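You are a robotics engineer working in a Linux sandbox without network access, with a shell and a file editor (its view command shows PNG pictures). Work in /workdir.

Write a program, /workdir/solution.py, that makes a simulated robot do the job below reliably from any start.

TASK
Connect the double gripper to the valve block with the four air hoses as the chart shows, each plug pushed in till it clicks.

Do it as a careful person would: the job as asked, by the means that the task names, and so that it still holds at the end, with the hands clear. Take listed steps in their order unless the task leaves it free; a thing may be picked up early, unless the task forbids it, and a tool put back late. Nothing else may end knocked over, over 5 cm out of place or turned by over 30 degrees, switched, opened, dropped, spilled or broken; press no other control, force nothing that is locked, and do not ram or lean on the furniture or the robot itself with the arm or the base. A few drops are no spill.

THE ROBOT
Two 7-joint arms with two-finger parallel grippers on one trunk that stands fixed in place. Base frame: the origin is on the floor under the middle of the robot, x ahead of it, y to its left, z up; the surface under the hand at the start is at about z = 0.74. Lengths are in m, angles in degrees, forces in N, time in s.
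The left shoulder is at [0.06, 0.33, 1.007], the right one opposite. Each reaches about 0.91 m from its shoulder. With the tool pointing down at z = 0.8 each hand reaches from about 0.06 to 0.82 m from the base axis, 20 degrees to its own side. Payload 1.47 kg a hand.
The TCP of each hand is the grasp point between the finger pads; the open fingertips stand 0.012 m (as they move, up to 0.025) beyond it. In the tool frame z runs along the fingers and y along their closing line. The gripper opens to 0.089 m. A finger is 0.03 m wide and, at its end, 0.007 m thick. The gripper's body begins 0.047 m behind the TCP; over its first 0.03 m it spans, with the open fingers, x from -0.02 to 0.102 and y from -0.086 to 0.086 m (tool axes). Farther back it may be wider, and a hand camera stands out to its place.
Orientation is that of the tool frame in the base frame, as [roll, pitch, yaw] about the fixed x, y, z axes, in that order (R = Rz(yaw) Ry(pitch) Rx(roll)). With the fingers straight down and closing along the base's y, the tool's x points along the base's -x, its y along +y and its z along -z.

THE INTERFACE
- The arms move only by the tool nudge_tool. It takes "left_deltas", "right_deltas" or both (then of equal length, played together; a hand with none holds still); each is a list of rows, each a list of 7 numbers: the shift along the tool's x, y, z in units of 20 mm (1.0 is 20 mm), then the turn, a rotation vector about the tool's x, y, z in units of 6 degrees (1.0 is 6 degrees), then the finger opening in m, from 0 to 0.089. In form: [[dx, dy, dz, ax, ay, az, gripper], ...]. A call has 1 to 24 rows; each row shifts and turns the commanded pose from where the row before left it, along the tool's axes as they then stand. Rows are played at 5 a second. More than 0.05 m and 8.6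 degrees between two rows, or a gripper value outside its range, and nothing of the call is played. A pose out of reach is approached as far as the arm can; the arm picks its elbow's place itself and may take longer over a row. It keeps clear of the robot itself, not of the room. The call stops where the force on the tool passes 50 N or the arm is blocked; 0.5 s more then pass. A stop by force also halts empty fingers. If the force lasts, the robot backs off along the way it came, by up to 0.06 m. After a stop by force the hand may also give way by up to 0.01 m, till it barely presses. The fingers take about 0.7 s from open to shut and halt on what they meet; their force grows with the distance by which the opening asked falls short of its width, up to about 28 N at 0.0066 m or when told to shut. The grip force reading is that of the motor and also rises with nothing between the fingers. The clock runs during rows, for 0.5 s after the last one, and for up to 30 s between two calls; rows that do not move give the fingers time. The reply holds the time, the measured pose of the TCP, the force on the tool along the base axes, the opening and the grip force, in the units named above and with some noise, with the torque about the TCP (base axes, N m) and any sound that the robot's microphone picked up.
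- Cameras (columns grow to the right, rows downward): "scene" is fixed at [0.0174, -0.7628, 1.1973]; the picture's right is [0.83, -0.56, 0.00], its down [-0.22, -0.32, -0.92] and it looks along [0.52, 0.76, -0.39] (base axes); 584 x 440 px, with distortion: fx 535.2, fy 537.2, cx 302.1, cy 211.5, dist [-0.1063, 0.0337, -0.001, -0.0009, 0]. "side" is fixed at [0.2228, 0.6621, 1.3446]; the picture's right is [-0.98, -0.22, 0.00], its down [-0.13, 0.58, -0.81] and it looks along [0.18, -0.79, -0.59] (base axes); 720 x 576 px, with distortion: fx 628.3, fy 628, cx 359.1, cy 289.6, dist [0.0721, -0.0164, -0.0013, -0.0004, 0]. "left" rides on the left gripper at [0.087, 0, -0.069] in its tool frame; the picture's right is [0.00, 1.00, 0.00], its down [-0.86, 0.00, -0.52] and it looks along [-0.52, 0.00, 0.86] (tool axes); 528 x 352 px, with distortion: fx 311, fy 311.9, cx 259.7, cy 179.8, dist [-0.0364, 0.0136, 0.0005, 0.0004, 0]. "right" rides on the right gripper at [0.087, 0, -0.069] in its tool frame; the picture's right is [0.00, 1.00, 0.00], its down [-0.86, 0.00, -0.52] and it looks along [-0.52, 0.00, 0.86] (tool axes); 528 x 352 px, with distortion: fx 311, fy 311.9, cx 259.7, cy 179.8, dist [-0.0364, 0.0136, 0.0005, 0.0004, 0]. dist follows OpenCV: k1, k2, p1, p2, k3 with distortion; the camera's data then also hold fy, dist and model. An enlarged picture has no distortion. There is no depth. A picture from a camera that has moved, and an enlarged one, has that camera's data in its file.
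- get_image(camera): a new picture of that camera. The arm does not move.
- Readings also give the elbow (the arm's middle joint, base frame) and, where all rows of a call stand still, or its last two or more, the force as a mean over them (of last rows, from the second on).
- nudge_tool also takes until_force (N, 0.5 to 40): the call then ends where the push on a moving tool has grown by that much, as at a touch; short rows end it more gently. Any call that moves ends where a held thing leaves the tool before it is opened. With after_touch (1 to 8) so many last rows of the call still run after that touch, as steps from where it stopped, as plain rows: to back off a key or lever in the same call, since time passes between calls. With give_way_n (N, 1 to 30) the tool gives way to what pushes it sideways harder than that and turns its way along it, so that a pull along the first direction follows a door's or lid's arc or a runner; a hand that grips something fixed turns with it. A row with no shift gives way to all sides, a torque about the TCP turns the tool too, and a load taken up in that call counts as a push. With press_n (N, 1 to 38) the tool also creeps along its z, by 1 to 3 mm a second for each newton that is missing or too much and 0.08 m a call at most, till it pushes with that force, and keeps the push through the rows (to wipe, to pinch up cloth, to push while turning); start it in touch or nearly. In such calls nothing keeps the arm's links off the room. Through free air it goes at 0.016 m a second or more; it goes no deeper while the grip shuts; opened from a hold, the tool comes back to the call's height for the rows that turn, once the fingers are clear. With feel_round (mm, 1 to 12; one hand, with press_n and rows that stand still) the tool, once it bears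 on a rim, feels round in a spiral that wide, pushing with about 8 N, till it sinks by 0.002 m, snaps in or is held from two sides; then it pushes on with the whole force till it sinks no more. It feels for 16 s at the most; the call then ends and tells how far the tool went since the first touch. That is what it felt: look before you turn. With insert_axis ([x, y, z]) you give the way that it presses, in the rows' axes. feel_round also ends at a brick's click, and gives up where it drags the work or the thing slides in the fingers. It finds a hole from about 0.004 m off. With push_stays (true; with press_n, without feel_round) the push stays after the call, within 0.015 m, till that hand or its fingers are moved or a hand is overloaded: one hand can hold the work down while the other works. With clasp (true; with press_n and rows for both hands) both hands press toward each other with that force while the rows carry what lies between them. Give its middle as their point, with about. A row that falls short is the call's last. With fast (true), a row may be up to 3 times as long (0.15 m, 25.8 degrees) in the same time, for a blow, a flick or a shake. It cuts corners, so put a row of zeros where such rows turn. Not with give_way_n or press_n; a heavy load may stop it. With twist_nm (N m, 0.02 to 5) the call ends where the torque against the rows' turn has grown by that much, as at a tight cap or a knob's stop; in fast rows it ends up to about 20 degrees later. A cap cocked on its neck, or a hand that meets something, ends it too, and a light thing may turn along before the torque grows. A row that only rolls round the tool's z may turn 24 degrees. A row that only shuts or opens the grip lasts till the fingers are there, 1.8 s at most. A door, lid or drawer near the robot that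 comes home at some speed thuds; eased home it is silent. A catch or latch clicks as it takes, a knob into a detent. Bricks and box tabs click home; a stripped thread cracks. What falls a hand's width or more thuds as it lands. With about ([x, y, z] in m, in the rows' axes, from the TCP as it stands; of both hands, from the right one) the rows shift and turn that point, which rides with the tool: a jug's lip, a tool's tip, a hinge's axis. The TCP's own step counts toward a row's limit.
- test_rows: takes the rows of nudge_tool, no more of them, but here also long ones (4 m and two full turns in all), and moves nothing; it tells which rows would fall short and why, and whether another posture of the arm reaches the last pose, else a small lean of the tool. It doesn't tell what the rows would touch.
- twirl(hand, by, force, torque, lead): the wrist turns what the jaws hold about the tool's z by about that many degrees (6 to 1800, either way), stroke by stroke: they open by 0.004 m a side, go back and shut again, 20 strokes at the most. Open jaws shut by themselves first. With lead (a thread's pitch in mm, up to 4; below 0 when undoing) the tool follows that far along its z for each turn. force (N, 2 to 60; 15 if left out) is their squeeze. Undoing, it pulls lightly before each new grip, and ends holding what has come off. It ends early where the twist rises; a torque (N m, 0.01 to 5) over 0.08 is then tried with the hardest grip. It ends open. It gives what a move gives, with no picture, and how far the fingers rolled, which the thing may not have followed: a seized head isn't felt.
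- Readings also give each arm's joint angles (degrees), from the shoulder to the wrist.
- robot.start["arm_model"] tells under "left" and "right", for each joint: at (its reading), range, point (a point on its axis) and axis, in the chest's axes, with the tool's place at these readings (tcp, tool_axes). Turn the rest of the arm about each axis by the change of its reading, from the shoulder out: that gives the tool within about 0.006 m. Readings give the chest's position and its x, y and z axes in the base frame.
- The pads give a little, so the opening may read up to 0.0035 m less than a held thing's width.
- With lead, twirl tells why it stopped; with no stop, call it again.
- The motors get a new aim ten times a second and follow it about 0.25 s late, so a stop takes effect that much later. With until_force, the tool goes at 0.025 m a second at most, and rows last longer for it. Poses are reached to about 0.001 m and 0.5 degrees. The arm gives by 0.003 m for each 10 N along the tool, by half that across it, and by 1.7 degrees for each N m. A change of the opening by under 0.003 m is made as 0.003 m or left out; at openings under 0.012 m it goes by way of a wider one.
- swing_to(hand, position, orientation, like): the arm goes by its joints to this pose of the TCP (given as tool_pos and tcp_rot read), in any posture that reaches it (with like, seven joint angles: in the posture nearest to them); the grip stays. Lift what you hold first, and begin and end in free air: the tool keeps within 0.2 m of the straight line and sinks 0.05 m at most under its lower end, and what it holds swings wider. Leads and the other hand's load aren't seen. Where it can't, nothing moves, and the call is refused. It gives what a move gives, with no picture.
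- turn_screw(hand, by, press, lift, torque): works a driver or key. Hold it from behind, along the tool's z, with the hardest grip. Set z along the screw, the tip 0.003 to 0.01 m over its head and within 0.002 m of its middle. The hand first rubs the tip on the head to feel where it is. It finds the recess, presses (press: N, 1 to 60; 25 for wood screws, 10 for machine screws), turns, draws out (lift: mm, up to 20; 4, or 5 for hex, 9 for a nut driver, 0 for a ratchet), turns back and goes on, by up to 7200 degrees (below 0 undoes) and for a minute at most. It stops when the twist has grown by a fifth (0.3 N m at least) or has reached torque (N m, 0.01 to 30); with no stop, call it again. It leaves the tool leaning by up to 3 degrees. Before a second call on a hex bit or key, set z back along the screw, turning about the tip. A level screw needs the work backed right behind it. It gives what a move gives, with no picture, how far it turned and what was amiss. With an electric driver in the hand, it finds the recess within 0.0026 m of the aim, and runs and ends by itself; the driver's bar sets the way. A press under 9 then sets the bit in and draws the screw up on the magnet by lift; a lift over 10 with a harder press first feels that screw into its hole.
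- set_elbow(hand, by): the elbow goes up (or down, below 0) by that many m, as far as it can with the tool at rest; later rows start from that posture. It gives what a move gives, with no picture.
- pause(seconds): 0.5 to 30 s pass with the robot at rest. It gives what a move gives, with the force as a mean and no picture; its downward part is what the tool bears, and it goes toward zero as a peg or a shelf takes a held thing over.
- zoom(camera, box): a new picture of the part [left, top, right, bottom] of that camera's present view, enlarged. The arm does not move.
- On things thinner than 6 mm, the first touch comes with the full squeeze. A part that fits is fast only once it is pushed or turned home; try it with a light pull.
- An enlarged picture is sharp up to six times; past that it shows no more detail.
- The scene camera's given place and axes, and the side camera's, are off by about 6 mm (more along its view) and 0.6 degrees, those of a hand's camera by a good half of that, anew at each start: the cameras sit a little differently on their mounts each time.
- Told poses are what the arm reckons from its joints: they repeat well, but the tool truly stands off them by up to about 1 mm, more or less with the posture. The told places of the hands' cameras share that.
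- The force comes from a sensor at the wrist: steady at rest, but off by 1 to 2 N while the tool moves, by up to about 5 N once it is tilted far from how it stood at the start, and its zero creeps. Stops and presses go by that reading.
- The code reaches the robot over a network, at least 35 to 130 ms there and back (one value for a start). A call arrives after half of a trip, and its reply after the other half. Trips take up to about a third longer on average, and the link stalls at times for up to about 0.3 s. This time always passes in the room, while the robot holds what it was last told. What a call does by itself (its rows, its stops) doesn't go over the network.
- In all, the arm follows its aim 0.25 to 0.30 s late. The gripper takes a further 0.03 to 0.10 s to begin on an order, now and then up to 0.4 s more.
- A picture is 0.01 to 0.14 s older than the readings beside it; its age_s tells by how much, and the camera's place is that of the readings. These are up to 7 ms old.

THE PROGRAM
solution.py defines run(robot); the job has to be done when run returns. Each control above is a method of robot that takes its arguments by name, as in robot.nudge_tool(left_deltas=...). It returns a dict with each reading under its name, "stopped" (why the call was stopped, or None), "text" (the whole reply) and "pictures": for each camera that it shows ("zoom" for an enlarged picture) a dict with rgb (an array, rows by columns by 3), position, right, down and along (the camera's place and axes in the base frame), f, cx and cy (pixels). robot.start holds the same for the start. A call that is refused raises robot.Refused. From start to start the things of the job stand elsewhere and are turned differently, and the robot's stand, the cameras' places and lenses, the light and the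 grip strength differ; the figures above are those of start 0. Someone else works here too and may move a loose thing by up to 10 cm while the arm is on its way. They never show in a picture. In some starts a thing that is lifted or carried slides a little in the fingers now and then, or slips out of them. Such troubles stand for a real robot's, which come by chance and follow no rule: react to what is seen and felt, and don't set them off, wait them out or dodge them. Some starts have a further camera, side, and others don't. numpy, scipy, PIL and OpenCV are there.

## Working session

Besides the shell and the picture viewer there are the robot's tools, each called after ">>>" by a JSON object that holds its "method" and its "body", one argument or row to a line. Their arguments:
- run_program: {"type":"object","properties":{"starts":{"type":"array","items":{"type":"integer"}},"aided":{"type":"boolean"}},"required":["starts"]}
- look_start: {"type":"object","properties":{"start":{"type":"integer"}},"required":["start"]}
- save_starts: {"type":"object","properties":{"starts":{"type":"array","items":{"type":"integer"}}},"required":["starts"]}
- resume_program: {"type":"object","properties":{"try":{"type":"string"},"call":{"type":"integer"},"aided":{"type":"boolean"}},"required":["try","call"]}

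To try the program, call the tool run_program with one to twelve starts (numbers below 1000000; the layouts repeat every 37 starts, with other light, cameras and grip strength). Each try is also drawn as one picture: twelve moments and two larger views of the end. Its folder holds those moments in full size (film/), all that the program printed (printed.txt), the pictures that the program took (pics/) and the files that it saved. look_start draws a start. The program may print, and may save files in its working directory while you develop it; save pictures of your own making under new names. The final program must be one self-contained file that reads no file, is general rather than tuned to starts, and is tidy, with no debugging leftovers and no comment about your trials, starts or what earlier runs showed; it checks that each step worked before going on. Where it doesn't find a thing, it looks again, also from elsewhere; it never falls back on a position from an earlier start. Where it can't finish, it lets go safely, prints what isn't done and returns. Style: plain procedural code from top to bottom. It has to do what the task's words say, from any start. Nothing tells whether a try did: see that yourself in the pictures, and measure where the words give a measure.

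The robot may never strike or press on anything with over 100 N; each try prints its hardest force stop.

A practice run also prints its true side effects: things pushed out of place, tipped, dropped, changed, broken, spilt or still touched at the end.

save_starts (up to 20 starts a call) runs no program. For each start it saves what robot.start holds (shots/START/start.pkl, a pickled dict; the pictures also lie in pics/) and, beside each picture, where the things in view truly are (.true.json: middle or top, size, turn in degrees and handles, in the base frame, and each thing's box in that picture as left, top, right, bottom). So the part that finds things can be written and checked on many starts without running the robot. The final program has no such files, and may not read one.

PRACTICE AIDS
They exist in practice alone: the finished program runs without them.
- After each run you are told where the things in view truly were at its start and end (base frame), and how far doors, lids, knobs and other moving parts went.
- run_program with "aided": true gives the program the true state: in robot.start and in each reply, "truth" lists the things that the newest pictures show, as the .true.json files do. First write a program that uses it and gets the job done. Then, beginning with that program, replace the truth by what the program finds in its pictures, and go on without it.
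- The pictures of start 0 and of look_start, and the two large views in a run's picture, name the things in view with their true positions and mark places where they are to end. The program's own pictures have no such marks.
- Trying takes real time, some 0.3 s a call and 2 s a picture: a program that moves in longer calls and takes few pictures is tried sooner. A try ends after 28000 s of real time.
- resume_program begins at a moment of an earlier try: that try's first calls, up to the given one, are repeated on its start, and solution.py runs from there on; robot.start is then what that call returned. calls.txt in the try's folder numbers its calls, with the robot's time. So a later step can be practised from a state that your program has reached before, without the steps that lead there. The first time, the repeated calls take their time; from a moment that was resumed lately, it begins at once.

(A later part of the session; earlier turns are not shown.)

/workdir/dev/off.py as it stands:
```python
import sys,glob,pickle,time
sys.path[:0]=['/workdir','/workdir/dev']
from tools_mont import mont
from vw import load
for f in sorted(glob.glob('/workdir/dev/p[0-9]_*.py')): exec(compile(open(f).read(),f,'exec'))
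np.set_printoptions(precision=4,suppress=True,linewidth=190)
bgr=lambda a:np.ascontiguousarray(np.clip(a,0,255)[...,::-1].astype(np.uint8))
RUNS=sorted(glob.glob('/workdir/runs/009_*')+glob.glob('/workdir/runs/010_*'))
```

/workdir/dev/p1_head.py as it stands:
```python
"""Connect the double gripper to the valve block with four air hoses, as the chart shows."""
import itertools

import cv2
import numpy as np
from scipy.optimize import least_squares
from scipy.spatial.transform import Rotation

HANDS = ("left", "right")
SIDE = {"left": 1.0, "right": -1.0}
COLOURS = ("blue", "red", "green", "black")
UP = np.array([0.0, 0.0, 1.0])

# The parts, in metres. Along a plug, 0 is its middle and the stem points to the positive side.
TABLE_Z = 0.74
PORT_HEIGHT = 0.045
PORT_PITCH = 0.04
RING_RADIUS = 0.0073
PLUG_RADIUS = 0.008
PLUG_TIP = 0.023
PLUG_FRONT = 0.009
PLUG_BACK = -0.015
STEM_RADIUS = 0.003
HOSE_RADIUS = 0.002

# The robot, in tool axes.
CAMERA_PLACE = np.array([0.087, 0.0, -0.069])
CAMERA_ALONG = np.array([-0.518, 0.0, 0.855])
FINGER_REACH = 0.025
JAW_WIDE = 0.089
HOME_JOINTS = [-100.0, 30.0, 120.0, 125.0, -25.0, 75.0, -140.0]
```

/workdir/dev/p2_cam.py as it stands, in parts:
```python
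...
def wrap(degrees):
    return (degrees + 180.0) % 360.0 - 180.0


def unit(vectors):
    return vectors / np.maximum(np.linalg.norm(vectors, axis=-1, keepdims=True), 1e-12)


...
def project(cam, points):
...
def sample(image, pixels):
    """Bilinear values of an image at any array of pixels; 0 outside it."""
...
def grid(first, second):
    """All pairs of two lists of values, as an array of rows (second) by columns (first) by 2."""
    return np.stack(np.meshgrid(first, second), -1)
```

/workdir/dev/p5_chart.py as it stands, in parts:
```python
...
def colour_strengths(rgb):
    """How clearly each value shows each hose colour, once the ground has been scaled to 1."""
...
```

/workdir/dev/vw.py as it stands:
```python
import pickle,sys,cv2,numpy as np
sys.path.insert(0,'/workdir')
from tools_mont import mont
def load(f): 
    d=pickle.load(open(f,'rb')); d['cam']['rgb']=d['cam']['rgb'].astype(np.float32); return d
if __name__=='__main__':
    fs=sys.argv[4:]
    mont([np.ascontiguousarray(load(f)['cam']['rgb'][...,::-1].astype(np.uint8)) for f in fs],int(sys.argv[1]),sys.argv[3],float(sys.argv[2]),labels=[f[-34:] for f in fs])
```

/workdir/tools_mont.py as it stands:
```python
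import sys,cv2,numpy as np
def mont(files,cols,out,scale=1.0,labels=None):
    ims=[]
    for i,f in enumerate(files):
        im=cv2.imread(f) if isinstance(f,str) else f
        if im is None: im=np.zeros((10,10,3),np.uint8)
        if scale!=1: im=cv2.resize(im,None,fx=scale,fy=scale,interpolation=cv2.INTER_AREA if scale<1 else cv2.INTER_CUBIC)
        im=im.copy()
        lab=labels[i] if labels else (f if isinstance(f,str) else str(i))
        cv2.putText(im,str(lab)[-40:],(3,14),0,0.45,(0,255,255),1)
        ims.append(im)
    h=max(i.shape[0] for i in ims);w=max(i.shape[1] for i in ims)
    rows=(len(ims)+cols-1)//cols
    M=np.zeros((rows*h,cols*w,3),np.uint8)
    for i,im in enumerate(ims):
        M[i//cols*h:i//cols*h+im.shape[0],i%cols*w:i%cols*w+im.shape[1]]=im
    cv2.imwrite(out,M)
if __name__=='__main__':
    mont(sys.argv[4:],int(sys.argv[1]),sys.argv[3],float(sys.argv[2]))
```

View /workdir/tmp/a.png

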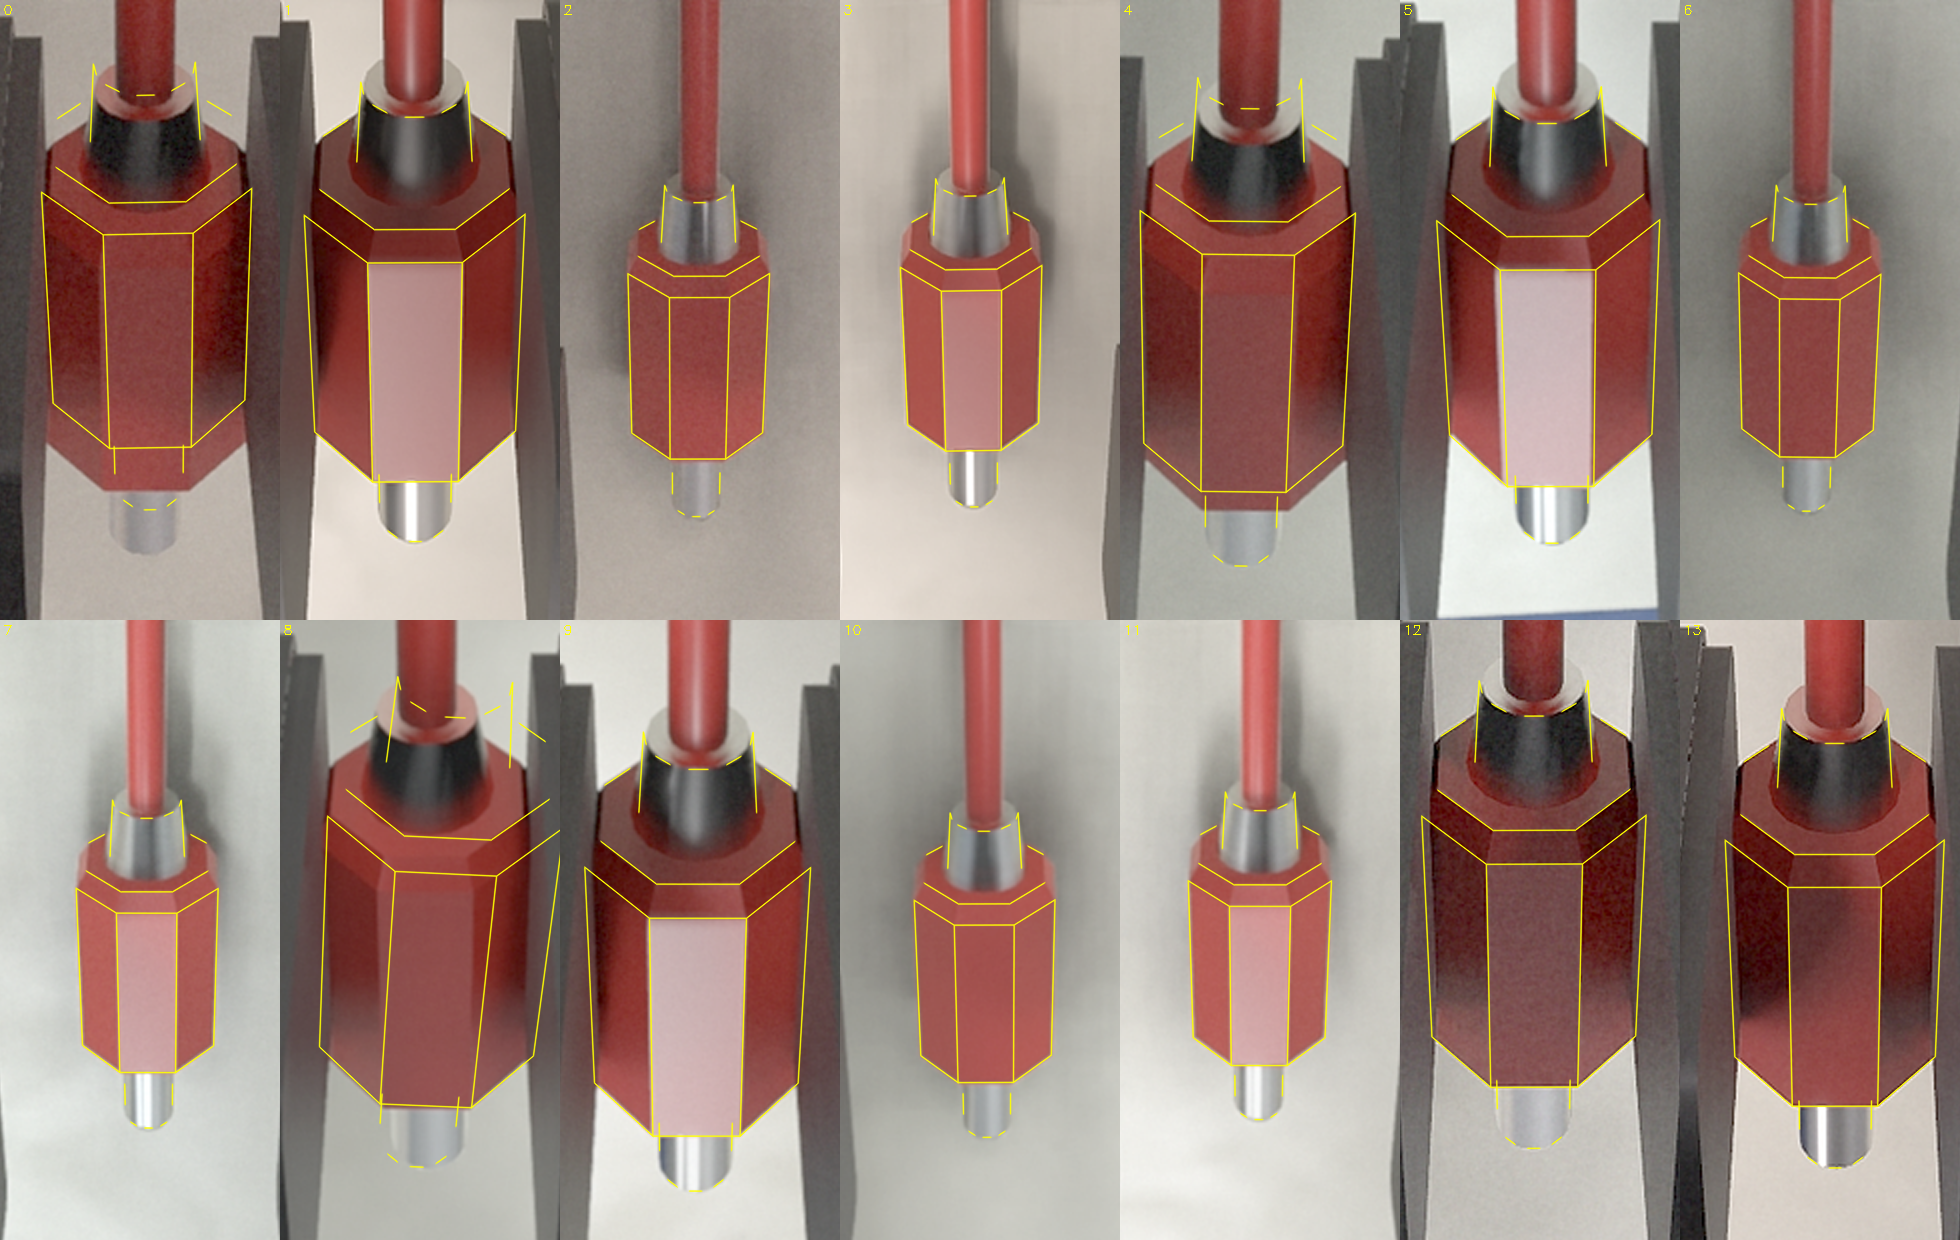

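```bash
cd /workdir && python3 - <<'EOF'
s=open('dev/p1_head.py').read()
a=s.index('PLUG_RADIUS');b=s.index('\n# The robot')
s=s[:a]+'''PLUG_RADIUS = 0.0076
PLUG_TIP = 0.0225
PLUG_FRONT = 0.009
PLUG_SHOULDER = -0.0133
PLUG_BACK = -0.0152
PLUG_TAIL = -0.0224
STEM_RADIUS = 0.0029
HOSE_LENGTH = 0.456
'''+s[b:]
open('dev/p1_head.py','w').write(s)
EOF
cat > dev/p6_plugs.py <<'EOF'


# ---------------------------------------------------------------- plugs
# A plug's pose is [x, y, z, yaw, pitch]: its middle, where its stem points, and how much the stem rises.

def search(score, start, spread, count=3000):
    """The values within the spread round the start that score best; score gets many at once, and the round."""
    chance = np.random.default_rng(0)
    tried = start + spread * chance.uniform(-1, 1, (count, len(start)))
    for stage, shrink in enumerate((0.12, 0.08, 0.05, 0.03, 0.015, 0.008)):
        kept = tried[np.argsort(-score(tried, stage))[:60 // (stage + 1)]]
        near = np.repeat(kept, 900 // len(kept), 0)
        tried = np.clip(np.r_[kept, near + shrink * spread * chance.normal(size=near.shape)], start - spread, start + spread)
    scores = score(tried, stage)
    return tried[np.argmax(scores)], scores.max()


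def placed(poses, points):
    """Points of the plug in the room, for each of many poses."""
    axes = Rotation.from_euler("ZY", poses[:, 3:5] * [1, -1], degrees=True).as_matrix()
    return poses[:, None, :3] + np.einsum("nij,kj->nki", axes, points)


def colour_masks(cam):
    """From 0 to 1 for each pixel: whether it shows each hose colour, and whether it shows bare table."""
    rgb = cv2.GaussianBlur(cam["rgb"], (0, 0), 0.7) + 1.0
    light = rgb.mean(-1)
    ground = np.median(rgb[light >= np.median(light)], 0)
    bare = (np.ptp(rgb / ground, axis=-1) < 0.12) & (light > 0.6 * ground.mean())
    weight = cv2.GaussianBlur(bare.astype(np.float32), (0, 0), 20)[..., None]
    ground = (cv2.GaussianBlur(rgb * bare[..., None], (0, 0), 20) + 0.02 * ground) / (weight + 0.02)
    strengths = colour_strengths(rgb / ground)
    masks = {colour: np.clip((strengths[colour] - 0.12) / 0.15, 0, 1) for colour in COLOURS[:3]}
    masks["black"] = np.clip((strengths["black"] - 0.33) / 0.15, 0, 1)
    return masks


def plug_likeness(cam, mask, poses):
    """A body of the colour, clear of it at its sides and round its stem, with a hose of the colour behind it."""
    def share(along, across, pool=np.mean):
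        flat = grid(along, across).reshape(-1, 2) / 1000
        values = sample(mask, project(cam, placed(poses, np.c_[flat, np.zeros(len(flat))])))
        return pool(values.reshape(len(poses), len(across), -1), axis=1).mean(-1)
    body = share([-13, -8, -3, 2, 7], [-6, -2, 2, 6])
    clear = np.minimum(share([-10, -3, 4], [-14, -11]), share([-10, -3, 4], [11, 14])) / 2 + share([-10, -3, 4], [-14, -11, 11, 14]) / 2
    ends = share([14, 19, 27, 32], [-5, 0, 5]) + share([-21, -25], [-7, 7]) / 2
    return body * (0.5 + 0.5 * share([-27, -31, -35], [-3, -1.5, 0, 1.5, 3], np.max)) - clear - 0.7 * ends


def find_plugs(cam, middle, reach):
    """The plugs that lie on the table within reach of a place, as (colour, pose, likeness)."""
    step, height = 0.0015, TABLE_Z + PLUG_RADIUS
    floor = middle[:2] + grid(np.arange(-reach[0], reach[0], step), np.arange(-reach[1], reach[1], step))
    pixels = project(cam, np.dstack([floor, np.full(floor.shape[:2], height)]))
    found = []
    for colour, mask in colour_masks(cam).items():
        if colour not in COLOURS:
            continue
        flat = sample(mask, pixels)
        blob = cv2.GaussianBlur(flat, (0, 0), 0.004 / step) - cv2.GaussianBlur(flat, (0, 0), 0.016 / step)
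        for spot in floor[(blob > 0.4) & (blob == cv2.dilate(blob, np.ones((15, 15))))]:
            pose, likeness = search(lambda poses, _: plug_likeness(cam, mask, poses), np.r_[spot, height, 0, 0],
                                    np.array([0.007, 0.007, 0, 200, 0]), 1500)
            found.append((colour, pose, likeness))
    return found


def plug_edges():
    """The edges of a plug that show from above and behind, as pairs of points."""
    def ring(along, radius, angles):
        angles = np.radians(angles)
        return np.c_[np.full(len(angles), along), radius * np.cos(angles), radius * np.sin(angles)]
    corners, wide = [22.5, 67.5, 112.5, 157.5], 1 / np.cos(np.pi / 8)
    front, shoulder = ring(PLUG_FRONT, PLUG_RADIUS * wide, corners), ring(PLUG_SHOULDER, PLUG_RADIUS * wide, corners)
    back = ring(PLUG_BACK, 0.0065 * wide, corners)
    lines = [front, front, shoulder, back, ring(PLUG_TAIL, 0.0036, [35, 72, 108, 145]), ring(PLUG_TIP, STEM_RADIUS, [35, 72, 108, 145])]
    lines += [np.array(pair) for pair in zip(front[1:3], shoulder[1:3])]
    for side in (-1, 1):
        lines += [np.array([[PLUG_BACK, side * 0.006, -0.0032], [PLUG_BACK, side * 0.0048, -0.0044]]),
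                  np.array([[PLUG_BACK - 0.002, side * 0.0042, 0], [PLUG_TAIL, side * 0.0036, 0]]),
                  np.array([[0.019, side * STEM_RADIUS, 0], [PLUG_TIP - 0.001, side * STEM_RADIUS, 0]])]
    return np.array([pair for line in lines for pair in zip(line, line[1:])])


def fit_plug(cam, guess, spread, count=3000):
    """The pose near a guess at which the plug's edges lie best on those of the picture, and how well (0 to 1)."""
    edges = plug_edges()
    points = (edges[:, :1] + np.linspace(0.12, 0.88, 4)[:, None] * (edges[:, 1:] - edges[:, :1])).reshape(-1, 3)
    scale = cam["f"][0] / np.linalg.norm(guess[:3] - cam["pos"])
    slopes = []
    for blur in (0.0005, 0.0004, 0.0003, 0.0002, 0.00015, 0.00015):
        sigma = max(0.8, blur * scale)
        soft = cv2.GaussianBlur(np.log(cam["rgb"] + 25.0), (0, 0), sigma)
        slopes.append([cv2.Sobel(soft, cv2.CV_32F, *order) * sigma / 8 for order in ((1, 0), (0, 1))])

    def score(poses, stage):
        pixels = project(cam, placed(poses, points)).reshape(len(poses), len(edges), -1, 2)
        along = unit(pixels[:, :, -1] - pixels[:, :, 0])
        right, down = (sample(slope, pixels).mean(2) for slope in slopes[stage])
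        contrast = np.linalg.norm(right * along[..., 1:] - down * along[..., :1], axis=-1)
        stray = np.linalg.norm(right * along[..., :1] + down * along[..., 1:], axis=-1)
        return (contrast / (contrast + stray + 0.05)).mean(1)

    return search(score, guess, spread, count)
EOF
cat > dev/t6.py <<'EOF'
exec(open('/workdir/dev/off.py').read())
for R in RUNS:
  for h in HANDS:
    d=load(R+f'/over_{h}.pkl');B=d['blocks'];mid=(B['left']+B['right'])/2
    t0=time.time();F=find_plugs(d['cam'],mid[:3]-[0.13,0,0],(0.23,0.56));t0=time.time()-t0
    T=[t for t in d['truth'] if 'plug' in t['name']]
    o=[];bad=[]
    for c,p,s in F:
        ts=[t for t in T if t['name'].startswith(c)];e=[np.linalg.norm(np.array(t['centre'])-p[:3]) for t in ts];t=ts[int(np.argmin(e))]
        if min(e)<0.012:
            y=t['yaw']+90;y=y if np.sin(np.radians(y))*(t['centre'][1]-np.mean([u['centre'][1] for u in ts]))>0 else y+180
            o.append('%s %.2f %.0fmm %.0f'%(c,s,min(e)*1000,wrap(p[3]-y)))
        elif s>0.2: bad.append('%s %.2f (%.3f %.3f)'%(c,s,*(p[:2]-mid[:2])))
    print(R[-7:],h,'%.1fs'%t0,len(F),o,'BAD',bad)
EOF
python3 dev/t6.py
```

```text
start11 left 4.8s 57 ['blue 0.90 5mm 2', 'blue 0.95 1mm -1', 'red 0.99 3mm 5', 'red 1.00 2mm 2', 'green 0.85 4mm -1', 'green 0.80 1mm 3', 'black 1.00 2mm 1'] BAD ['blue 0.37 (-0.034 -0.174)', 'blue 0.36 (-0.027 -0.156)', 'blue 0.77 (-0.319 -0.130)', 'blue 0.37 (-0.037 -0.102)', 'blue 0.37 (-0.023 -0.071)', 'blue 0.41 (-0.031 -0.024)', 'blue 0.39 (-0.025 0.041)', 'blue 0.73 (-0.319 0.122)', 'blue 0.40 (-0.044 0.138)', 'blue 0.69 (-0.319 0.225)', 'blue 0.36 (-0.043 0.241)', 'blue 0.50 (-0.315 0.284)', 'blue 0.53 (-0.315 0.337)', 'blue 0.54 (-0.315 0.362)', 'blue 0.52 (-0.316 0.402)', 'blue 0.82 (-0.319 0.512)', 'blue 0.56 (-0.045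 0.525)', 'blue 0.54 (-0.011 0.543)', 'black 0.20 (0.092 -0.237)', 'black 0.43 (0.002 -0.199)', 'black 0.36 (0.092 -0.194)', 'black 0.27 (0.092 -0.138)', 'black 0.55 (0.007 -0.016)', 'black 0.38 (0.055 0.012)', 'black 0.41 (0.008 0.018)', 'black 0.37 (0.063 0.037)', 'black 0.66 (0.092 0.041)', 'black 0.32 (0.058 0.052)', 'black 0.37 (0.063 0.083)', 'black 0.65 (0.093 0.091)', 'black 0.29 (0.058 0.100)', 'black 0.38 (0.053 0.131)', 'black 0.47 (0.048 0.133)', 'black 0.76 (-0.318 0.139)', 'black 0.57 (0.099 0.141)', 'black 0.40 (0.004 0.159)', 'black 0.30 (0.063 0.158)', 'black 0.40 (0.038 0.154)', 'black 0.46 (0.047 0.180)', 'black 0.40 (0.063 0.178)', 'black 0.58 (-0.320 0.194)', 'black 0.62 (0.003 0.199)', 'black 0.66 (0.033 0.207)', 'black 0.54 (0.065 0.212)', 'black 0.62 (-0.318 0.225)', 'black 0.55 (0.010 0.432)', 'black 0.47 (0.009 0.454)', 'black 0.21 (-0.116 0.517)', 'black 0.29 (-0.117 0.546)']
start11 right 3.5s 45 ['blue 0.95 1mm 1', 'red 1.00 1mm 2', 'green 0.89 1mm 3', 'black 1.00 2mm -5', 'black 0.98 1mm 0'] BAD ['blue 0.57 (-0.323 -0.504)', 'blue 0.53 (-0.026 -0.455)', 'blue 0.38 (-0.038 -0.156)', 'blue 0.61 (-0.320 -0.119)', 'blue 0.38 (-0.038 -0.113)', 'blue 0.37 (-0.309 -0.057)', 'blue 0.54 (-0.323 -0.009)', 'blue 0.40 (-0.029 0.052)', 'blue 0.44 (-0.047 0.133)', 'blue 0.65 (-0.324 0.140)', 'blue 0.41 (-0.054 0.181)', 'blue 0.46 (-0.050 0.226)', 'red 0.46 (-0.101 0.208)', 'black 0.24 (0.094 -0.501)', 'black 0.72 (-0.009 -0.457)', 'black 0.55 (0.017 -0.415)', 'black 0.64 (0.034 -0.206)', 'black 0.64 (0.076 -0.205)', 'black 0.68 (0.009 -0.203)', 'black 0.46 (0.095 -0.170)', 'black 0.41 (0.092 -0.120)', 'black 0.48 (-0.322 -0.112)', 'black 0.29 (0.101 -0.075)', 'black 0.39 (-0.315 -0.058)', 'black 0.46 (-0.001 -0.020)', 'black 0.31 (0.092 -0.021)', 'black 0.32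 (-0.325 -0.018)', 'black 0.54 (0.005 0.015)', 'black 0.28 (-0.323 0.065)', 'black 0.38 (-0.007 0.125)', 'black 0.48 (0.034 0.143)', 'black 0.32 (0.061 0.147)', 'black 0.40 (0.002 0.160)', 'black 0.35 (0.085 0.184)', 'black 0.54 (-0.003 0.197)', 'black 0.28 (0.062 0.201)', 'black 0.28 (0.056 0.232)', 'black 0.53 (0.084 0.232)', 'black 0.47 (0.103 0.245)', 'black 0.55 (0.058 0.255)']
_start1 left 3.7s 47 ['blue 0.93 6mm 6', 'blue 0.99 1mm 3', 'red 1.00 2mm -1', 'green 0.56 1mm 2', 'green 0.85 2mm -5', 'black 0.97 1mm -1'] BAD ['blue 0.57 (-0.319 -0.134)', 'blue 0.39 (-0.036 -0.073)', 'blue 0.42 (-0.053 0.013)', 'blue 0.58 (-0.319 0.088)', 'blue 0.41 (-0.112 0.195)', 'blue 0.57 (-0.320 0.223)', 'blue 0.57 (-0.320 0.508)', 'blue 0.55 (-0.045 0.527)', 'blue 0.54 (-0.011 0.541)', 'green 0.36 (0.001 0.200)', 'black 0.31 (0.092 -0.240)', 'black 0.40 (0.001 -0.198)', 'black 0.35 (0.093 -0.198)', 'black 0.37 (0.092 -0.139)', 'black 0.54 (0.008 -0.018)', 'black 0.31 (0.058 0.009)', 'black 0.36 (-0.002 0.020)', 'black 0.41 (0.066 0.036)', 'black 0.34 (0.037 0.031)', 'black 0.68 (0.095 0.038)', 'black 0.31 (0.061 0.049)', 'black 0.33 (0.039 0.060)', 'black 0.44 (0.065 0.083)', 'black 0.41 (0.049 0.082)', 'black 0.67 (0.096 0.088)', 'black 0.59 (-0.329 0.097)', 'black 0.41 (0.065 0.107)', 'black 0.37 (0.040 0.105)', 'black 0.45 (0.065 0.131)', 'black 0.42 (-0.005 0.132)', 'black 0.59 (0.097 0.139)', 'black 0.51 (0.064 0.154)', 'black 0.41 (0.064 0.178)', 'black 0.46 (0.009 0.201)', 'black 0.71 (0.033 0.205)', 'black 0.58 (0.065 0.205)', 'black 0.35 (-0.319 0.270)', 'black 0.54 (0.035 0.431)', 'black 0.49 (0.034 0.455)', 'black 0.24 (-0.119 0.543)']
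_start1 right 3.7s 47 ['blue 0.92 1mm -4', 'red 1.00 1mm -6', 'green 0.89 1mm -2', 'black 1.00 1mm 4'] BAD ['blue 0.57 (-0.321 -0.511)', 'blue 0.49 (-0.028 -0.454)', 'blue 0.76 (-0.320 -0.150)', 'blue 0.37 (-0.037 -0.065)', 'blue 0.79 (-0.321 -0.010)', 'blue 0.43 (-0.053 0.009)', 'blue 0.37 (-0.063 0.045)', 'blue 0.39 (-0.081 0.068)', 'blue 0.37 (-0.082 0.102)', 'blue 0.80 (-0.321 0.130)', 'blue 0.37 (-0.097 0.140)', 'blue 0.42 (-0.121 0.196)', 'red 0.52 (-0.202 0.170)', 'black 0.68 (-0.011 -0.456)', 'black 0.55 (0.030 -0.425)', 'black 0.64 (0.034 -0.204)', 'black 0.71 (0.075 -0.204)', 'black 0.60 (0.006 -0.200)', 'black 0.41 (0.095 -0.168)', 'black 0.74 (-0.319 -0.132)', 'black 0.38 (0.092 -0.119)', 'black 0.51 (-0.315 -0.063)', 'black 0.31 (0.092 -0.068)', 'black 0.49 (-0.316 -0.030)', 'black 0.37 (0.092 -0.019)', 'black 0.39 (0.004 -0.018)', 'black 0.57 (0.006 0.018)', 'black 0.51 (-0.322 0.036)', 'black 0.40 (-0.008 0.103)', 'black 0.42 (-0.007 0.131)', 'black 0.43 (0.052 0.133)', 'black 0.34 (0.098 0.143)', 'black 0.37 (0.060 0.156)', 'black 0.45 (0.052 0.181)', 'black 0.57 (0.102 0.195)', 'black 0.35 (0.003 0.200)', 'black 0.38 (0.066 0.206)', 'black 0.41 (0.052 0.229)', 'black 0.42 (0.091 0.232)', 'black 0.61 (0.106 0.245)', 'black 0.45 (0.059 0.257)']
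start16 left 4.0s 51 ['blue 0.89 2mm 5', 'red 1.00 1mm -1', 'green 0.78 2mm 1', 'green 0.85 1mm 2', 'black 0.93 2mm -4', 'black 0.98 1mm -3'] BAD ['blue 0.61 (-0.323 -0.121)', 'blue 0.43 (-0.072 -0.106)', 'blue 0.63 (-0.319 0.054)', 'blue 0.46 (-0.021 0.051)', 'blue 0.43 (-0.023 0.118)', 'blue 0.24 (0.025 0.124)', 'blue 0.25 (0.025 0.168)', 'blue 0.61 (-0.321 0.227)', 'blue 0.55 (-0.035 0.519)', 'blue 0.57 (-0.320 0.523)', 'blue 0.54 (-0.012 0.540)', 'black 0.35 (0.102 -0.248)', 'black 0.28 (0.093 -0.191)', 'black 0.29 (0.092 -0.138)', 'black 0.53 (-0.003 -0.016)', 'black 0.35 (0.066 0.020)', 'black 0.46 (0.003 0.027)', 'black 0.43 (0.064 0.038)', 'black 0.68 (0.093 0.040)', 'black 0.30 (0.065 0.052)', 'black 0.46 (-0.323 0.074)', 'black 0.36 (0.055 0.082)', 'black 0.40 (0.048 0.085)', 'black 0.51 (0.094 0.090)', 'black 0.35 (-0.326 0.097)', 'black 0.43 (-0.005 0.101)', 'black 0.27 (0.059 0.101)', 'black 0.38 (0.038 0.106)', 'black 0.34 (0.063 0.133)', 'black 0.58 (0.095 0.141)', 'black 0.48 (-0.005 0.142)', 'black 0.36 (-0.044 0.139)', 'black 0.39 (0.038 0.154)', 'black 0.48 (0.063 0.156)', 'black 0.27 (-0.326 0.177)', 'black 0.40 (0.064 0.180)', 'black 0.60 (0.003 0.201)', 'black 0.65 (0.030 0.207)', 'black 0.60 (0.065 0.212)', 'black 0.30 (-0.326 0.243)', 'black 0.54 (0.027 0.416)', 'black 0.49 (0.027 0.437)', 'black 0.21 (0.101 0.497)', 'black 0.24 (-0.120 0.544)']
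start16 right 3.3s 42 ['blue 0.99 3mm 5', 'blue 0.78 3mm 4', 'red 1.00 3mm 6', 'green 0.89 2mm 1', 'black 0.97 2mm 2'] BAD ['blue 0.57 (-0.322 -0.504)', 'blue 0.52 (-0.029 -0.457)', 'blue 0.70 (-0.319 -0.191)', 'blue 0.68 (-0.320 -0.012)', 'blue 0.46 (-0.022 0.057)', 'blue 0.50 (-0.027 0.126)', 'blue 0.66 (-0.323 0.127)', 'green 0.31 (-0.001 0.058)', 'black 0.37 (-0.006 -0.536)', 'black 0.41 (-0.007 -0.506)', 'black 0.70 (-0.011 -0.456)', 'black 0.54 (0.032 -0.438)', 'black 0.65 (0.033 -0.206)', 'black 0.69 (0.076 -0.205)', 'black 0.67 (0.007 -0.204)', 'black 0.43 (0.098 -0.172)', 'black 0.70 (-0.316 -0.166)', 'black 0.39 (0.094 -0.121)', 'black 0.30 (0.092 -0.068)', 'black 0.37 (0.093 -0.022)', 'black 0.54 (-0.005 -0.026)', 'black 0.40 (-0.323 0.012)', 'black 0.44 (-0.022 0.042)', 'black 0.47 (-0.004 0.111)', 'black 0.49 (-0.036 0.136)', 'black 0.41 (0.036 0.144)', 'black 0.32 (0.060 0.162)', 'black 0.47 (-0.006 0.161)', 'black 0.32 (0.064 0.180)', 'black 0.44 (0.085 0.181)', 'black 0.52 (-0.001 0.196)', 'black 0.31 (0.069 0.205)', 'black 0.34 (0.060 0.234)', 'black 0.53 (0.087 0.233)', 'black 0.50 (0.105 0.245)', 'black 0.44 (0.063 0.257)']
start28 left 4.0s 52 ['blue 0.97 3mm 4', 'red 1.00 1mm -2', 'green 0.97 4mm -3', 'green 0.89 1mm -2', 'black 0.75 4mm 4', 'black 1.00 1mm -4'] BAD ['blue 0.43 (-0.094 -0.195)', 'blue 0.40 (-0.093 -0.149)', 'blue 0.57 (-0.319 -0.126)', 'blue 0.41 (-0.078 -0.121)', 'blue 0.44 (-0.080 -0.069)', 'blue 0.47 (-0.081 -0.063)', 'blue 0.45 (-0.076 -0.048)', 'blue 0.43 (-0.063 -0.028)', 'blue 0.41 (-0.057 0.023)', 'blue 0.30 (0.026 0.035)', 'blue 0.39 (-0.063 0.074)', 'blue 0.63 (-0.317 0.091)', 'blue 0.38 (-0.048 0.107)', 'blue 0.29 (0.025 0.167)', 'blue 0.62 (-0.320 0.226)', 'blue 0.35 (-0.327 0.264)', 'blue 0.57 (-0.045 0.525)', 'blue 0.61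 (-0.320 0.518)', 'blue 0.54 (-0.011 0.541)', 'black 0.23 (0.092 -0.241)', 'black 0.42 (-0.000 -0.202)', 'black 0.40 (0.093 -0.196)', 'black 0.31 (0.092 -0.143)', 'black 0.44 (0.065 0.017)', 'black 0.42 (0.005 0.019)', 'black 0.48 (0.063 0.037)', 'black 0.66 (0.093 0.039)', 'black 0.35 (0.064 0.051)', 'black 0.43 (0.064 0.073)', 'black 0.57 (0.094 0.089)', 'black 0.52 (-0.325 0.094)', 'black 0.35 (0.064 0.113)', 'black 0.31 (0.069 0.127)', 'black 0.51 (0.096 0.139)', 'black 0.52 (0.064 0.156)', 'black 0.41 (0.060 0.170)', 'black 0.37 (0.041 0.177)', 'black 0.62 (-0.001 0.197)', 'black 0.68 (0.034 0.205)', 'black 0.57 (0.066 0.210)', 'black 0.53 (-0.319 0.279)', 'black 0.54 (0.012 0.418)', 'black 0.48 (0.009 0.440)', 'black 0.22 (-0.125 0.512)', 'black 0.21 (0.092 0.511)', 'black 0.29 (-0.119 0.544)']
start28 right 3.5s 45 ['blue 0.99 0mm -2', 'blue 0.90 4mm 5', 'red 1.00 2mm 0', 'green 0.98 3mm -2', 'black 1.00 1mm 2'] BAD ['blue 0.57 (-0.331 -0.516)', 'blue 0.54 (-0.029 -0.455)', 'blue 0.59 (-0.318 -0.141)', 'blue 0.40 (-0.075 -0.104)', 'blue 0.44 (-0.073 -0.083)', 'blue 0.43 (-0.062 -0.023)', 'blue 0.55 (-0.319 -0.011)', 'blue 0.40 (-0.056 0.034)', 'blue 0.30 (0.026 0.074)', 'blue 0.39 (-0.056 0.112)', 'blue 0.57 (-0.317 0.145)', 'black 0.35 (-0.002 -0.553)', 'black 0.30 (-0.013 -0.522)', 'black 0.20 (0.092 -0.489)', 'black 0.28 (-0.003 -0.491)', 'black 0.62 (-0.011 -0.455)', 'black 0.55 (0.014 -0.406)', 'black 0.67 (0.035 -0.206)', 'black 0.74 (0.076 -0.202)', 'black 0.63 (0.010 -0.203)', 'black 0.42 (0.095 -0.171)', 'black 0.44 (-0.330 -0.149)', 'black 0.41 (0.095 -0.119)', 'black 0.36 (0.092 -0.071)', 'black 0.41 (0.005 -0.020)', 'black 0.57 (0.007 0.015)', 'black 0.38 (-0.317 0.060)', 'black 0.36 (0.059 0.113)', 'black 0.36 (0.055 0.130)', 'black 0.54 (0.103 0.140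)', 'black 0.42 (0.063 0.153)', 'black 0.39 (-0.006 0.175)', 'black 0.25 (0.055 0.178)', 'black 0.53 (0.104 0.191)', 'black 0.30 (0.063 0.201)', 'black 0.53 (0.000 0.200)', 'black 0.39 (0.055 0.224)', 'black 0.52 (0.039 0.235)', 'black 0.71 (0.106 0.241)', 'black 0.57 (0.062 0.254)']
start36 left 3.9s 51 ['blue 1.00 2mm 1', 'red 1.00 1mm 5', 'green 0.94 1mm -2', 'black 1.00 1mm 0'] BAD ['blue 0.64 (-0.323 -0.123)', 'blue 0.41 (-0.114 0.091)', 'blue 0.70 (-0.321 0.106)', 'blue 0.42 (-0.310 0.148)', 'blue 0.40 (-0.320 0.157)', 'blue 0.71 (-0.321 0.212)', 'blue 0.49 (-0.323 0.260)', 'blue 0.48 (-0.316 0.293)', 'blue 0.49 (-0.323 0.329)', 'blue 0.48 (-0.324 0.441)', 'blue 0.81 (-0.320 0.517)', 'blue 0.58 (-0.046 0.527)', 'blue 0.54 (-0.012 0.541)', 'red 0.66 (-0.203 -0.161)', 'black 0.48 (-0.001 -0.199)', 'black 0.31 (0.092 -0.194)', 'black 0.56 (0.006 -0.016)', 'black 0.45 (0.053 0.013)', 'black 0.43 (0.006 0.018)', 'black 0.51 (0.053 0.034)', 'black 0.58 (0.092 0.040)', 'black 0.53 (0.047 0.038)', 'black 0.42 (0.069 0.060)', 'black 0.46 (0.053 0.082)', 'black 0.55 (0.048 0.084)', 'black 0.60 (0.089 0.090)', 'black 0.31 (0.063 0.114)', 'black 0.71 (-0.321 0.125)', 'black 0.42 (0.062 0.133)', 'black 0.61 (0.094 0.141)', 'black 0.51 (0.062 0.156)', 'black 0.56 (-0.323 0.173)', 'black 0.41 (0.042 0.184)', 'black 0.44 (0.063 0.171)', 'black 0.61 (-0.001 0.199)', 'black 0.28 (0.098 0.204)', 'black 0.68 (0.023 0.208)', 'black 0.54 (0.064 0.207)', 'black 0.51 (-0.323 0.207)', 'black 0.45 (-0.318 0.269)', 'black 0.55 (0.021 0.419)', 'black 0.49 (0.021 0.441)', 'black 0.26 (0.103 0.509)', 'black 0.29 (-0.119 0.508)', 'black 0.31 (-0.121 0.545)']
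start36 right 3.6s 46 ['blue 0.98 4mm 4', 'blue 0.90 1mm 2', 'red 1.00 1mm -2', 'green 1.00 2mm 2', 'black 0.91 1mm 4'] BAD ['blue 0.57 (-0.323 -0.508)', 'blue 0.46 (-0.026 -0.457)', 'blue 0.36 (-0.052 -0.277)', 'blue 0.37 (-0.065 -0.261)', 'blue 0.73 (-0.320 -0.137)', 'blue 0.37 (-0.075 -0.127)', 'blue 0.39 (-0.309 -0.092)', 'blue 0.37 (-0.309 -0.080)', 'blue 0.74 (-0.321 -0.030)', 'blue 0.40 (-0.098 0.037)', 'blue 0.41 (-0.116 0.094)', 'blue 0.76 (-0.320 0.130)', 'blue 0.41 (-0.121 0.140)', 'black 0.25 (0.099 -0.513)', 'black 0.63 (-0.010 -0.458)', 'black 0.54 (0.015 -0.420)', 'black 0.62 (0.033 -0.207)', 'black 0.71 (0.075 -0.205)', 'black 0.68 (0.007 -0.204)', 'black 0.40 (0.098 -0.174)', 'black 0.60 (-0.320 -0.123)', 'black 0.21 (0.092 -0.122)', 'black 0.21 (0.092 -0.072)', 'black 0.50 (-0.323 -0.065)', 'black 0.40 (-0.325 -0.021)', 'black 0.36 (0.092 -0.021)', 'black 0.41 (0.006 -0.019)', 'black 0.51 (0.005 0.014)', 'black 0.43 (-0.324 0.029)', 'black 0.40 (0.003 0.124)', 'black 0.41 (0.002 0.142)', 'black 0.41 (0.069 0.154)', 'black 0.37 (0.062 0.185)', 'black 0.56 (0.103 0.191)', 'black 0.51 (-0.003 0.197)', 'black 0.35 (0.061 0.201)', 'black 0.30 (0.062 0.233)', 'black 0.52 (0.084 0.231)', 'black 0.51 (0.037 0.235)', 'black 0.65 (0.105 0.244)', 'black 0.55 (0.059 0.254)']
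_start5 left 3.4s 44 ['blue 0.99 3mm -1', 'red 1.00 2mm -1', 'red 1.00 2mm -7', 'green 0.83 1mm 6', 'green 0.87 2mm -2', 'black 0.99 3mm 1'] BAD ['blue 0.66 (-0.323 -0.122)', 'blue 0.59 (-0.315 0.077)', 'blue 0.42 (-0.310 0.110)', 'blue 0.44 (-0.310 0.122)', 'blue 0.60 (-0.323 0.172)', 'blue 0.41 (-0.325 0.215)', 'blue 0.57 (-0.046 0.526)', 'blue 0.62 (-0.325 0.524)', 'blue 0.54 (-0.012 0.539)', 'black 0.28 (0.092 -0.237)', 'black 0.24 (0.092 -0.187)', 'black 0.60 (-0.007 -0.141)', 'black 0.28 (0.092 -0.136)', 'black 0.38 (0.054 0.013)', 'black 0.37 (-0.004 0.021)', 'black 0.41 (0.062 0.039)', 'black 0.49 (0.048 0.038)', 'black 0.65 (0.089 0.041)', 'black 0.35 (0.063 0.061)', 'black 0.36 (0.034 0.055)', 'black 0.57 (0.052 0.082)', 'black 0.65 (0.088 0.091)', 'black 0.40 (0.062 0.109)', 'black 0.40 (0.046 0.109)', 'black 0.43 (-0.316 0.118)', 'black 0.40 (0.061 0.133)', 'black 0.64 (0.090 0.140)', 'black 0.52 (0.061 0.157)', 'black 0.67 (-0.324 0.165)', 'black 0.38 (0.055 0.180)', 'black 0.57 (0.005 0.202)', 'black 0.71 (0.028 0.204)', 'black 0.56 (0.063 0.206)', 'black 0.22 (0.100 0.205)', 'black 0.53 (0.010 0.417)', 'black 0.48 (0.008 0.438)', 'black 0.20 (0.094 0.511)', 'black 0.23 (-0.120 0.545)']
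_start5 right 4.4s 56 ['blue 0.98 3mm 1', 'blue 0.84 8mm -0', 'red 1.00 3mm -6', 'green 0.97 4mm -4', 'black 1.00 4mm 3'] BAD ['blue 0.57 (-0.320 -0.504)', 'blue 0.50 (-0.030 -0.451)', 'blue 0.37 (-0.050 -0.259)', 'blue 0.37 (-0.066 -0.168)', 'blue 0.29 (0.025 -0.165)', 'blue 0.66 (-0.321 -0.171)', 'blue 0.39 (-0.081 -0.147)', 'blue 0.44 (-0.310 -0.128)', 'blue 0.62 (-0.322 -0.066)', 'blue 0.39 (-0.107 -0.049)', 'blue 0.29 (0.025 -0.032)', 'blue 0.41 (-0.325 -0.011)', 'blue 0.40 (-0.107 -0.003)', 'blue 0.39 (-0.124 0.055)', 'blue 0.38 (-0.137 0.112)', 'blue 0.70 (-0.323 0.132)', 'blue 0.25 (0.024 0.212)', 'black 0.32 (-0.017 -0.536)', 'black 0.69 (-0.012 -0.450)', 'black 0.54 (0.028 -0.420)', 'black 0.61 (0.033 -0.202)', 'black 0.72 (0.074 -0.201)', 'black 0.70 (0.009 -0.199)', 'black 0.47 (-0.006 -0.171)', 'black 0.44 (0.105 -0.171)', 'black 0.48 (0.003 -0.150)', 'black 0.55 (-0.316 -0.141)', 'black 0.56 (-0.315 -0.114)', 'black 0.50 (-0.324 -0.073)', 'black 0.48 (0.005 -0.013)', 'black 0.36 (0.092 -0.016)', 'black 0.45 (-0.002 0.022)', 'black 0.45 (-0.008 0.057)', 'black 0.44 (-0.007 0.102)', 'black 0.40 (0.002 0.132)', 'black 0.40 (0.036 0.150)', 'black 0.30 (0.061 0.160)', 'black 0.41 (-0.008 0.169)', 'black 0.41 (0.036 0.175)', 'black 0.26 (0.067 0.182)', 'black 0.48 (0.087 0.189)', 'black 0.53 (0.105 0.199)', 'black 0.50 (0.002 0.206)', 'black 0.29 (0.062 0.209)', 'black 0.29 (0.058 0.239)', 'black 0.55 (0.085 0.239)', 'black 0.57 (0.106 0.251)', 'black 0.66 (0.060 0.263)']
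_start9 left 4.6s 59 ['blue 0.94 3mm 1', 'red 1.00 2mm 0', 'green 0.87 5mm -3', 'green 0.84 1mm 4', 'black 1.00 1mm 3'] BAD ['blue 0.38 (-0.089 -0.157)', 'blue 0.40 (-0.083 -0.144)', 'blue 0.59 (-0.324 -0.128)', 'blue 0.46 (-0.043 -0.092)', 'blue 0.43 (-0.032 -0.067)', 'blue 0.39 (-0.019 -0.034)', 'blue 0.42 (-0.015 -0.015)', 'blue 0.42 (-0.013 -0.010)', 'blue 0.43 (-0.011 0.033)', 'blue 0.63 (-0.319 0.093)', 'blue 0.42 (-0.021 0.105)', 'blue 0.60 (-0.320 0.227)', 'blue 0.55 (-0.045 0.527)', 'blue 0.57 (-0.318 0.517)', 'blue 0.54 (-0.009 0.542)', 'black 0.22 (0.092 -0.238)', 'black 0.48 (0.001 -0.197)', 'black 0.31 (0.092 -0.195)', 'black 0.30 (0.092 -0.140)', 'black 0.56 (0.010 -0.016)', 'black 0.38 (0.056 0.011)', 'black 0.45 (0.001 0.021)', 'black 0.55 (0.055 0.033)', 'black 0.62 (0.092 0.039)', 'black 0.49 (0.049 0.037)', 'black 0.28 (0.065 0.051)', 'black 0.40 (0.048 0.059)', 'black 0.42 (-0.006 0.066)', 'black 0.40 (-0.006 0.074)', 'black 0.40 (0.055 0.080)', 'black 0.58 (0.049 0.083)', 'black 0.48 (0.094 0.089)', 'black 0.41 (-0.006 0.097)', 'black 0.54 (-0.323 0.102)', 'black 0.28 (0.061 0.100)', 'black 0.50 (0.048 0.106)', 'black 0.31 (0.064 0.137)', 'black 0.38 (0.004 0.137)', 'black 0.55 (0.095 0.140)', 'black 0.38 (0.064 0.157)', 'black 0.41 (0.049 0.155)', 'black 0.32 (-0.316 0.167)', 'black 0.38 (0.004 0.160)', 'black 0.38 (0.064 0.180)', 'black 0.62 (0.005 0.199)', 'black 0.61 (0.024 0.206)', 'black 0.59 (0.066 0.210)', 'black 0.33 (-0.318 0.282)', 'black 0.55 (0.035 0.428)', 'black 0.49 (0.036 0.450)', 'black 0.24 (-0.118 0.512)', 'black 0.29 (-0.117 0.545)']
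_start9 right 3.2s 39 ['blue 1.00 3mm 1', 'blue 0.84 1mm -6', 'red 1.00 2mm -1', 'red 0.97 1mm 5', 'green 0.88 1mm 3', 'black 0.98 1mm 1'] BAD ['blue 0.57 (-0.320 -0.506)', 'blue 0.46 (-0.028 -0.455)', 'blue 0.77 (-0.320 -0.153)', 'blue 0.41 (-0.052 -0.104)', 'blue 0.41 (-0.042 -0.084)', 'blue 0.37 (-0.030 -0.057)', 'blue 0.75 (-0.321 -0.007)', 'blue 0.39 (-0.014 0.037)', 'blue 0.43 (-0.027 0.059)', 'blue 0.45 (-0.027 0.111)', 'blue 0.79 (-0.321 0.133)', 'black 0.25 (0.101 -0.520)', 'black 0.64 (-0.007 -0.456)', 'black 0.54 (0.019 -0.425)', 'black 0.69 (0.032 -0.206)', 'black 0.63 (0.080 -0.204)', 'black 0.61 (0.007 -0.202)', 'black 0.40 (0.104 -0.175)', 'black 0.68 (-0.320 -0.143)', 'black 0.20 (0.093 -0.114)', 'black 0.40 (-0.004 -0.023)', 'black 0.33 (0.093 -0.019)', 'black 0.50 (0.005 0.014)', 'black 0.48 (-0.324 0.047)', 'black 0.45 (-0.008 0.124)', 'black 0.44 (0.001 0.156)', 'black 0.51 (-0.003 0.198)', 'black 0.36 (0.060 0.200)', 'black 0.36 (0.061 0.233)', 'black 0.63 (0.084 0.231)', 'black 0.62 (0.104 0.243)', 'black 0.45 (0.057 0.254)']
```

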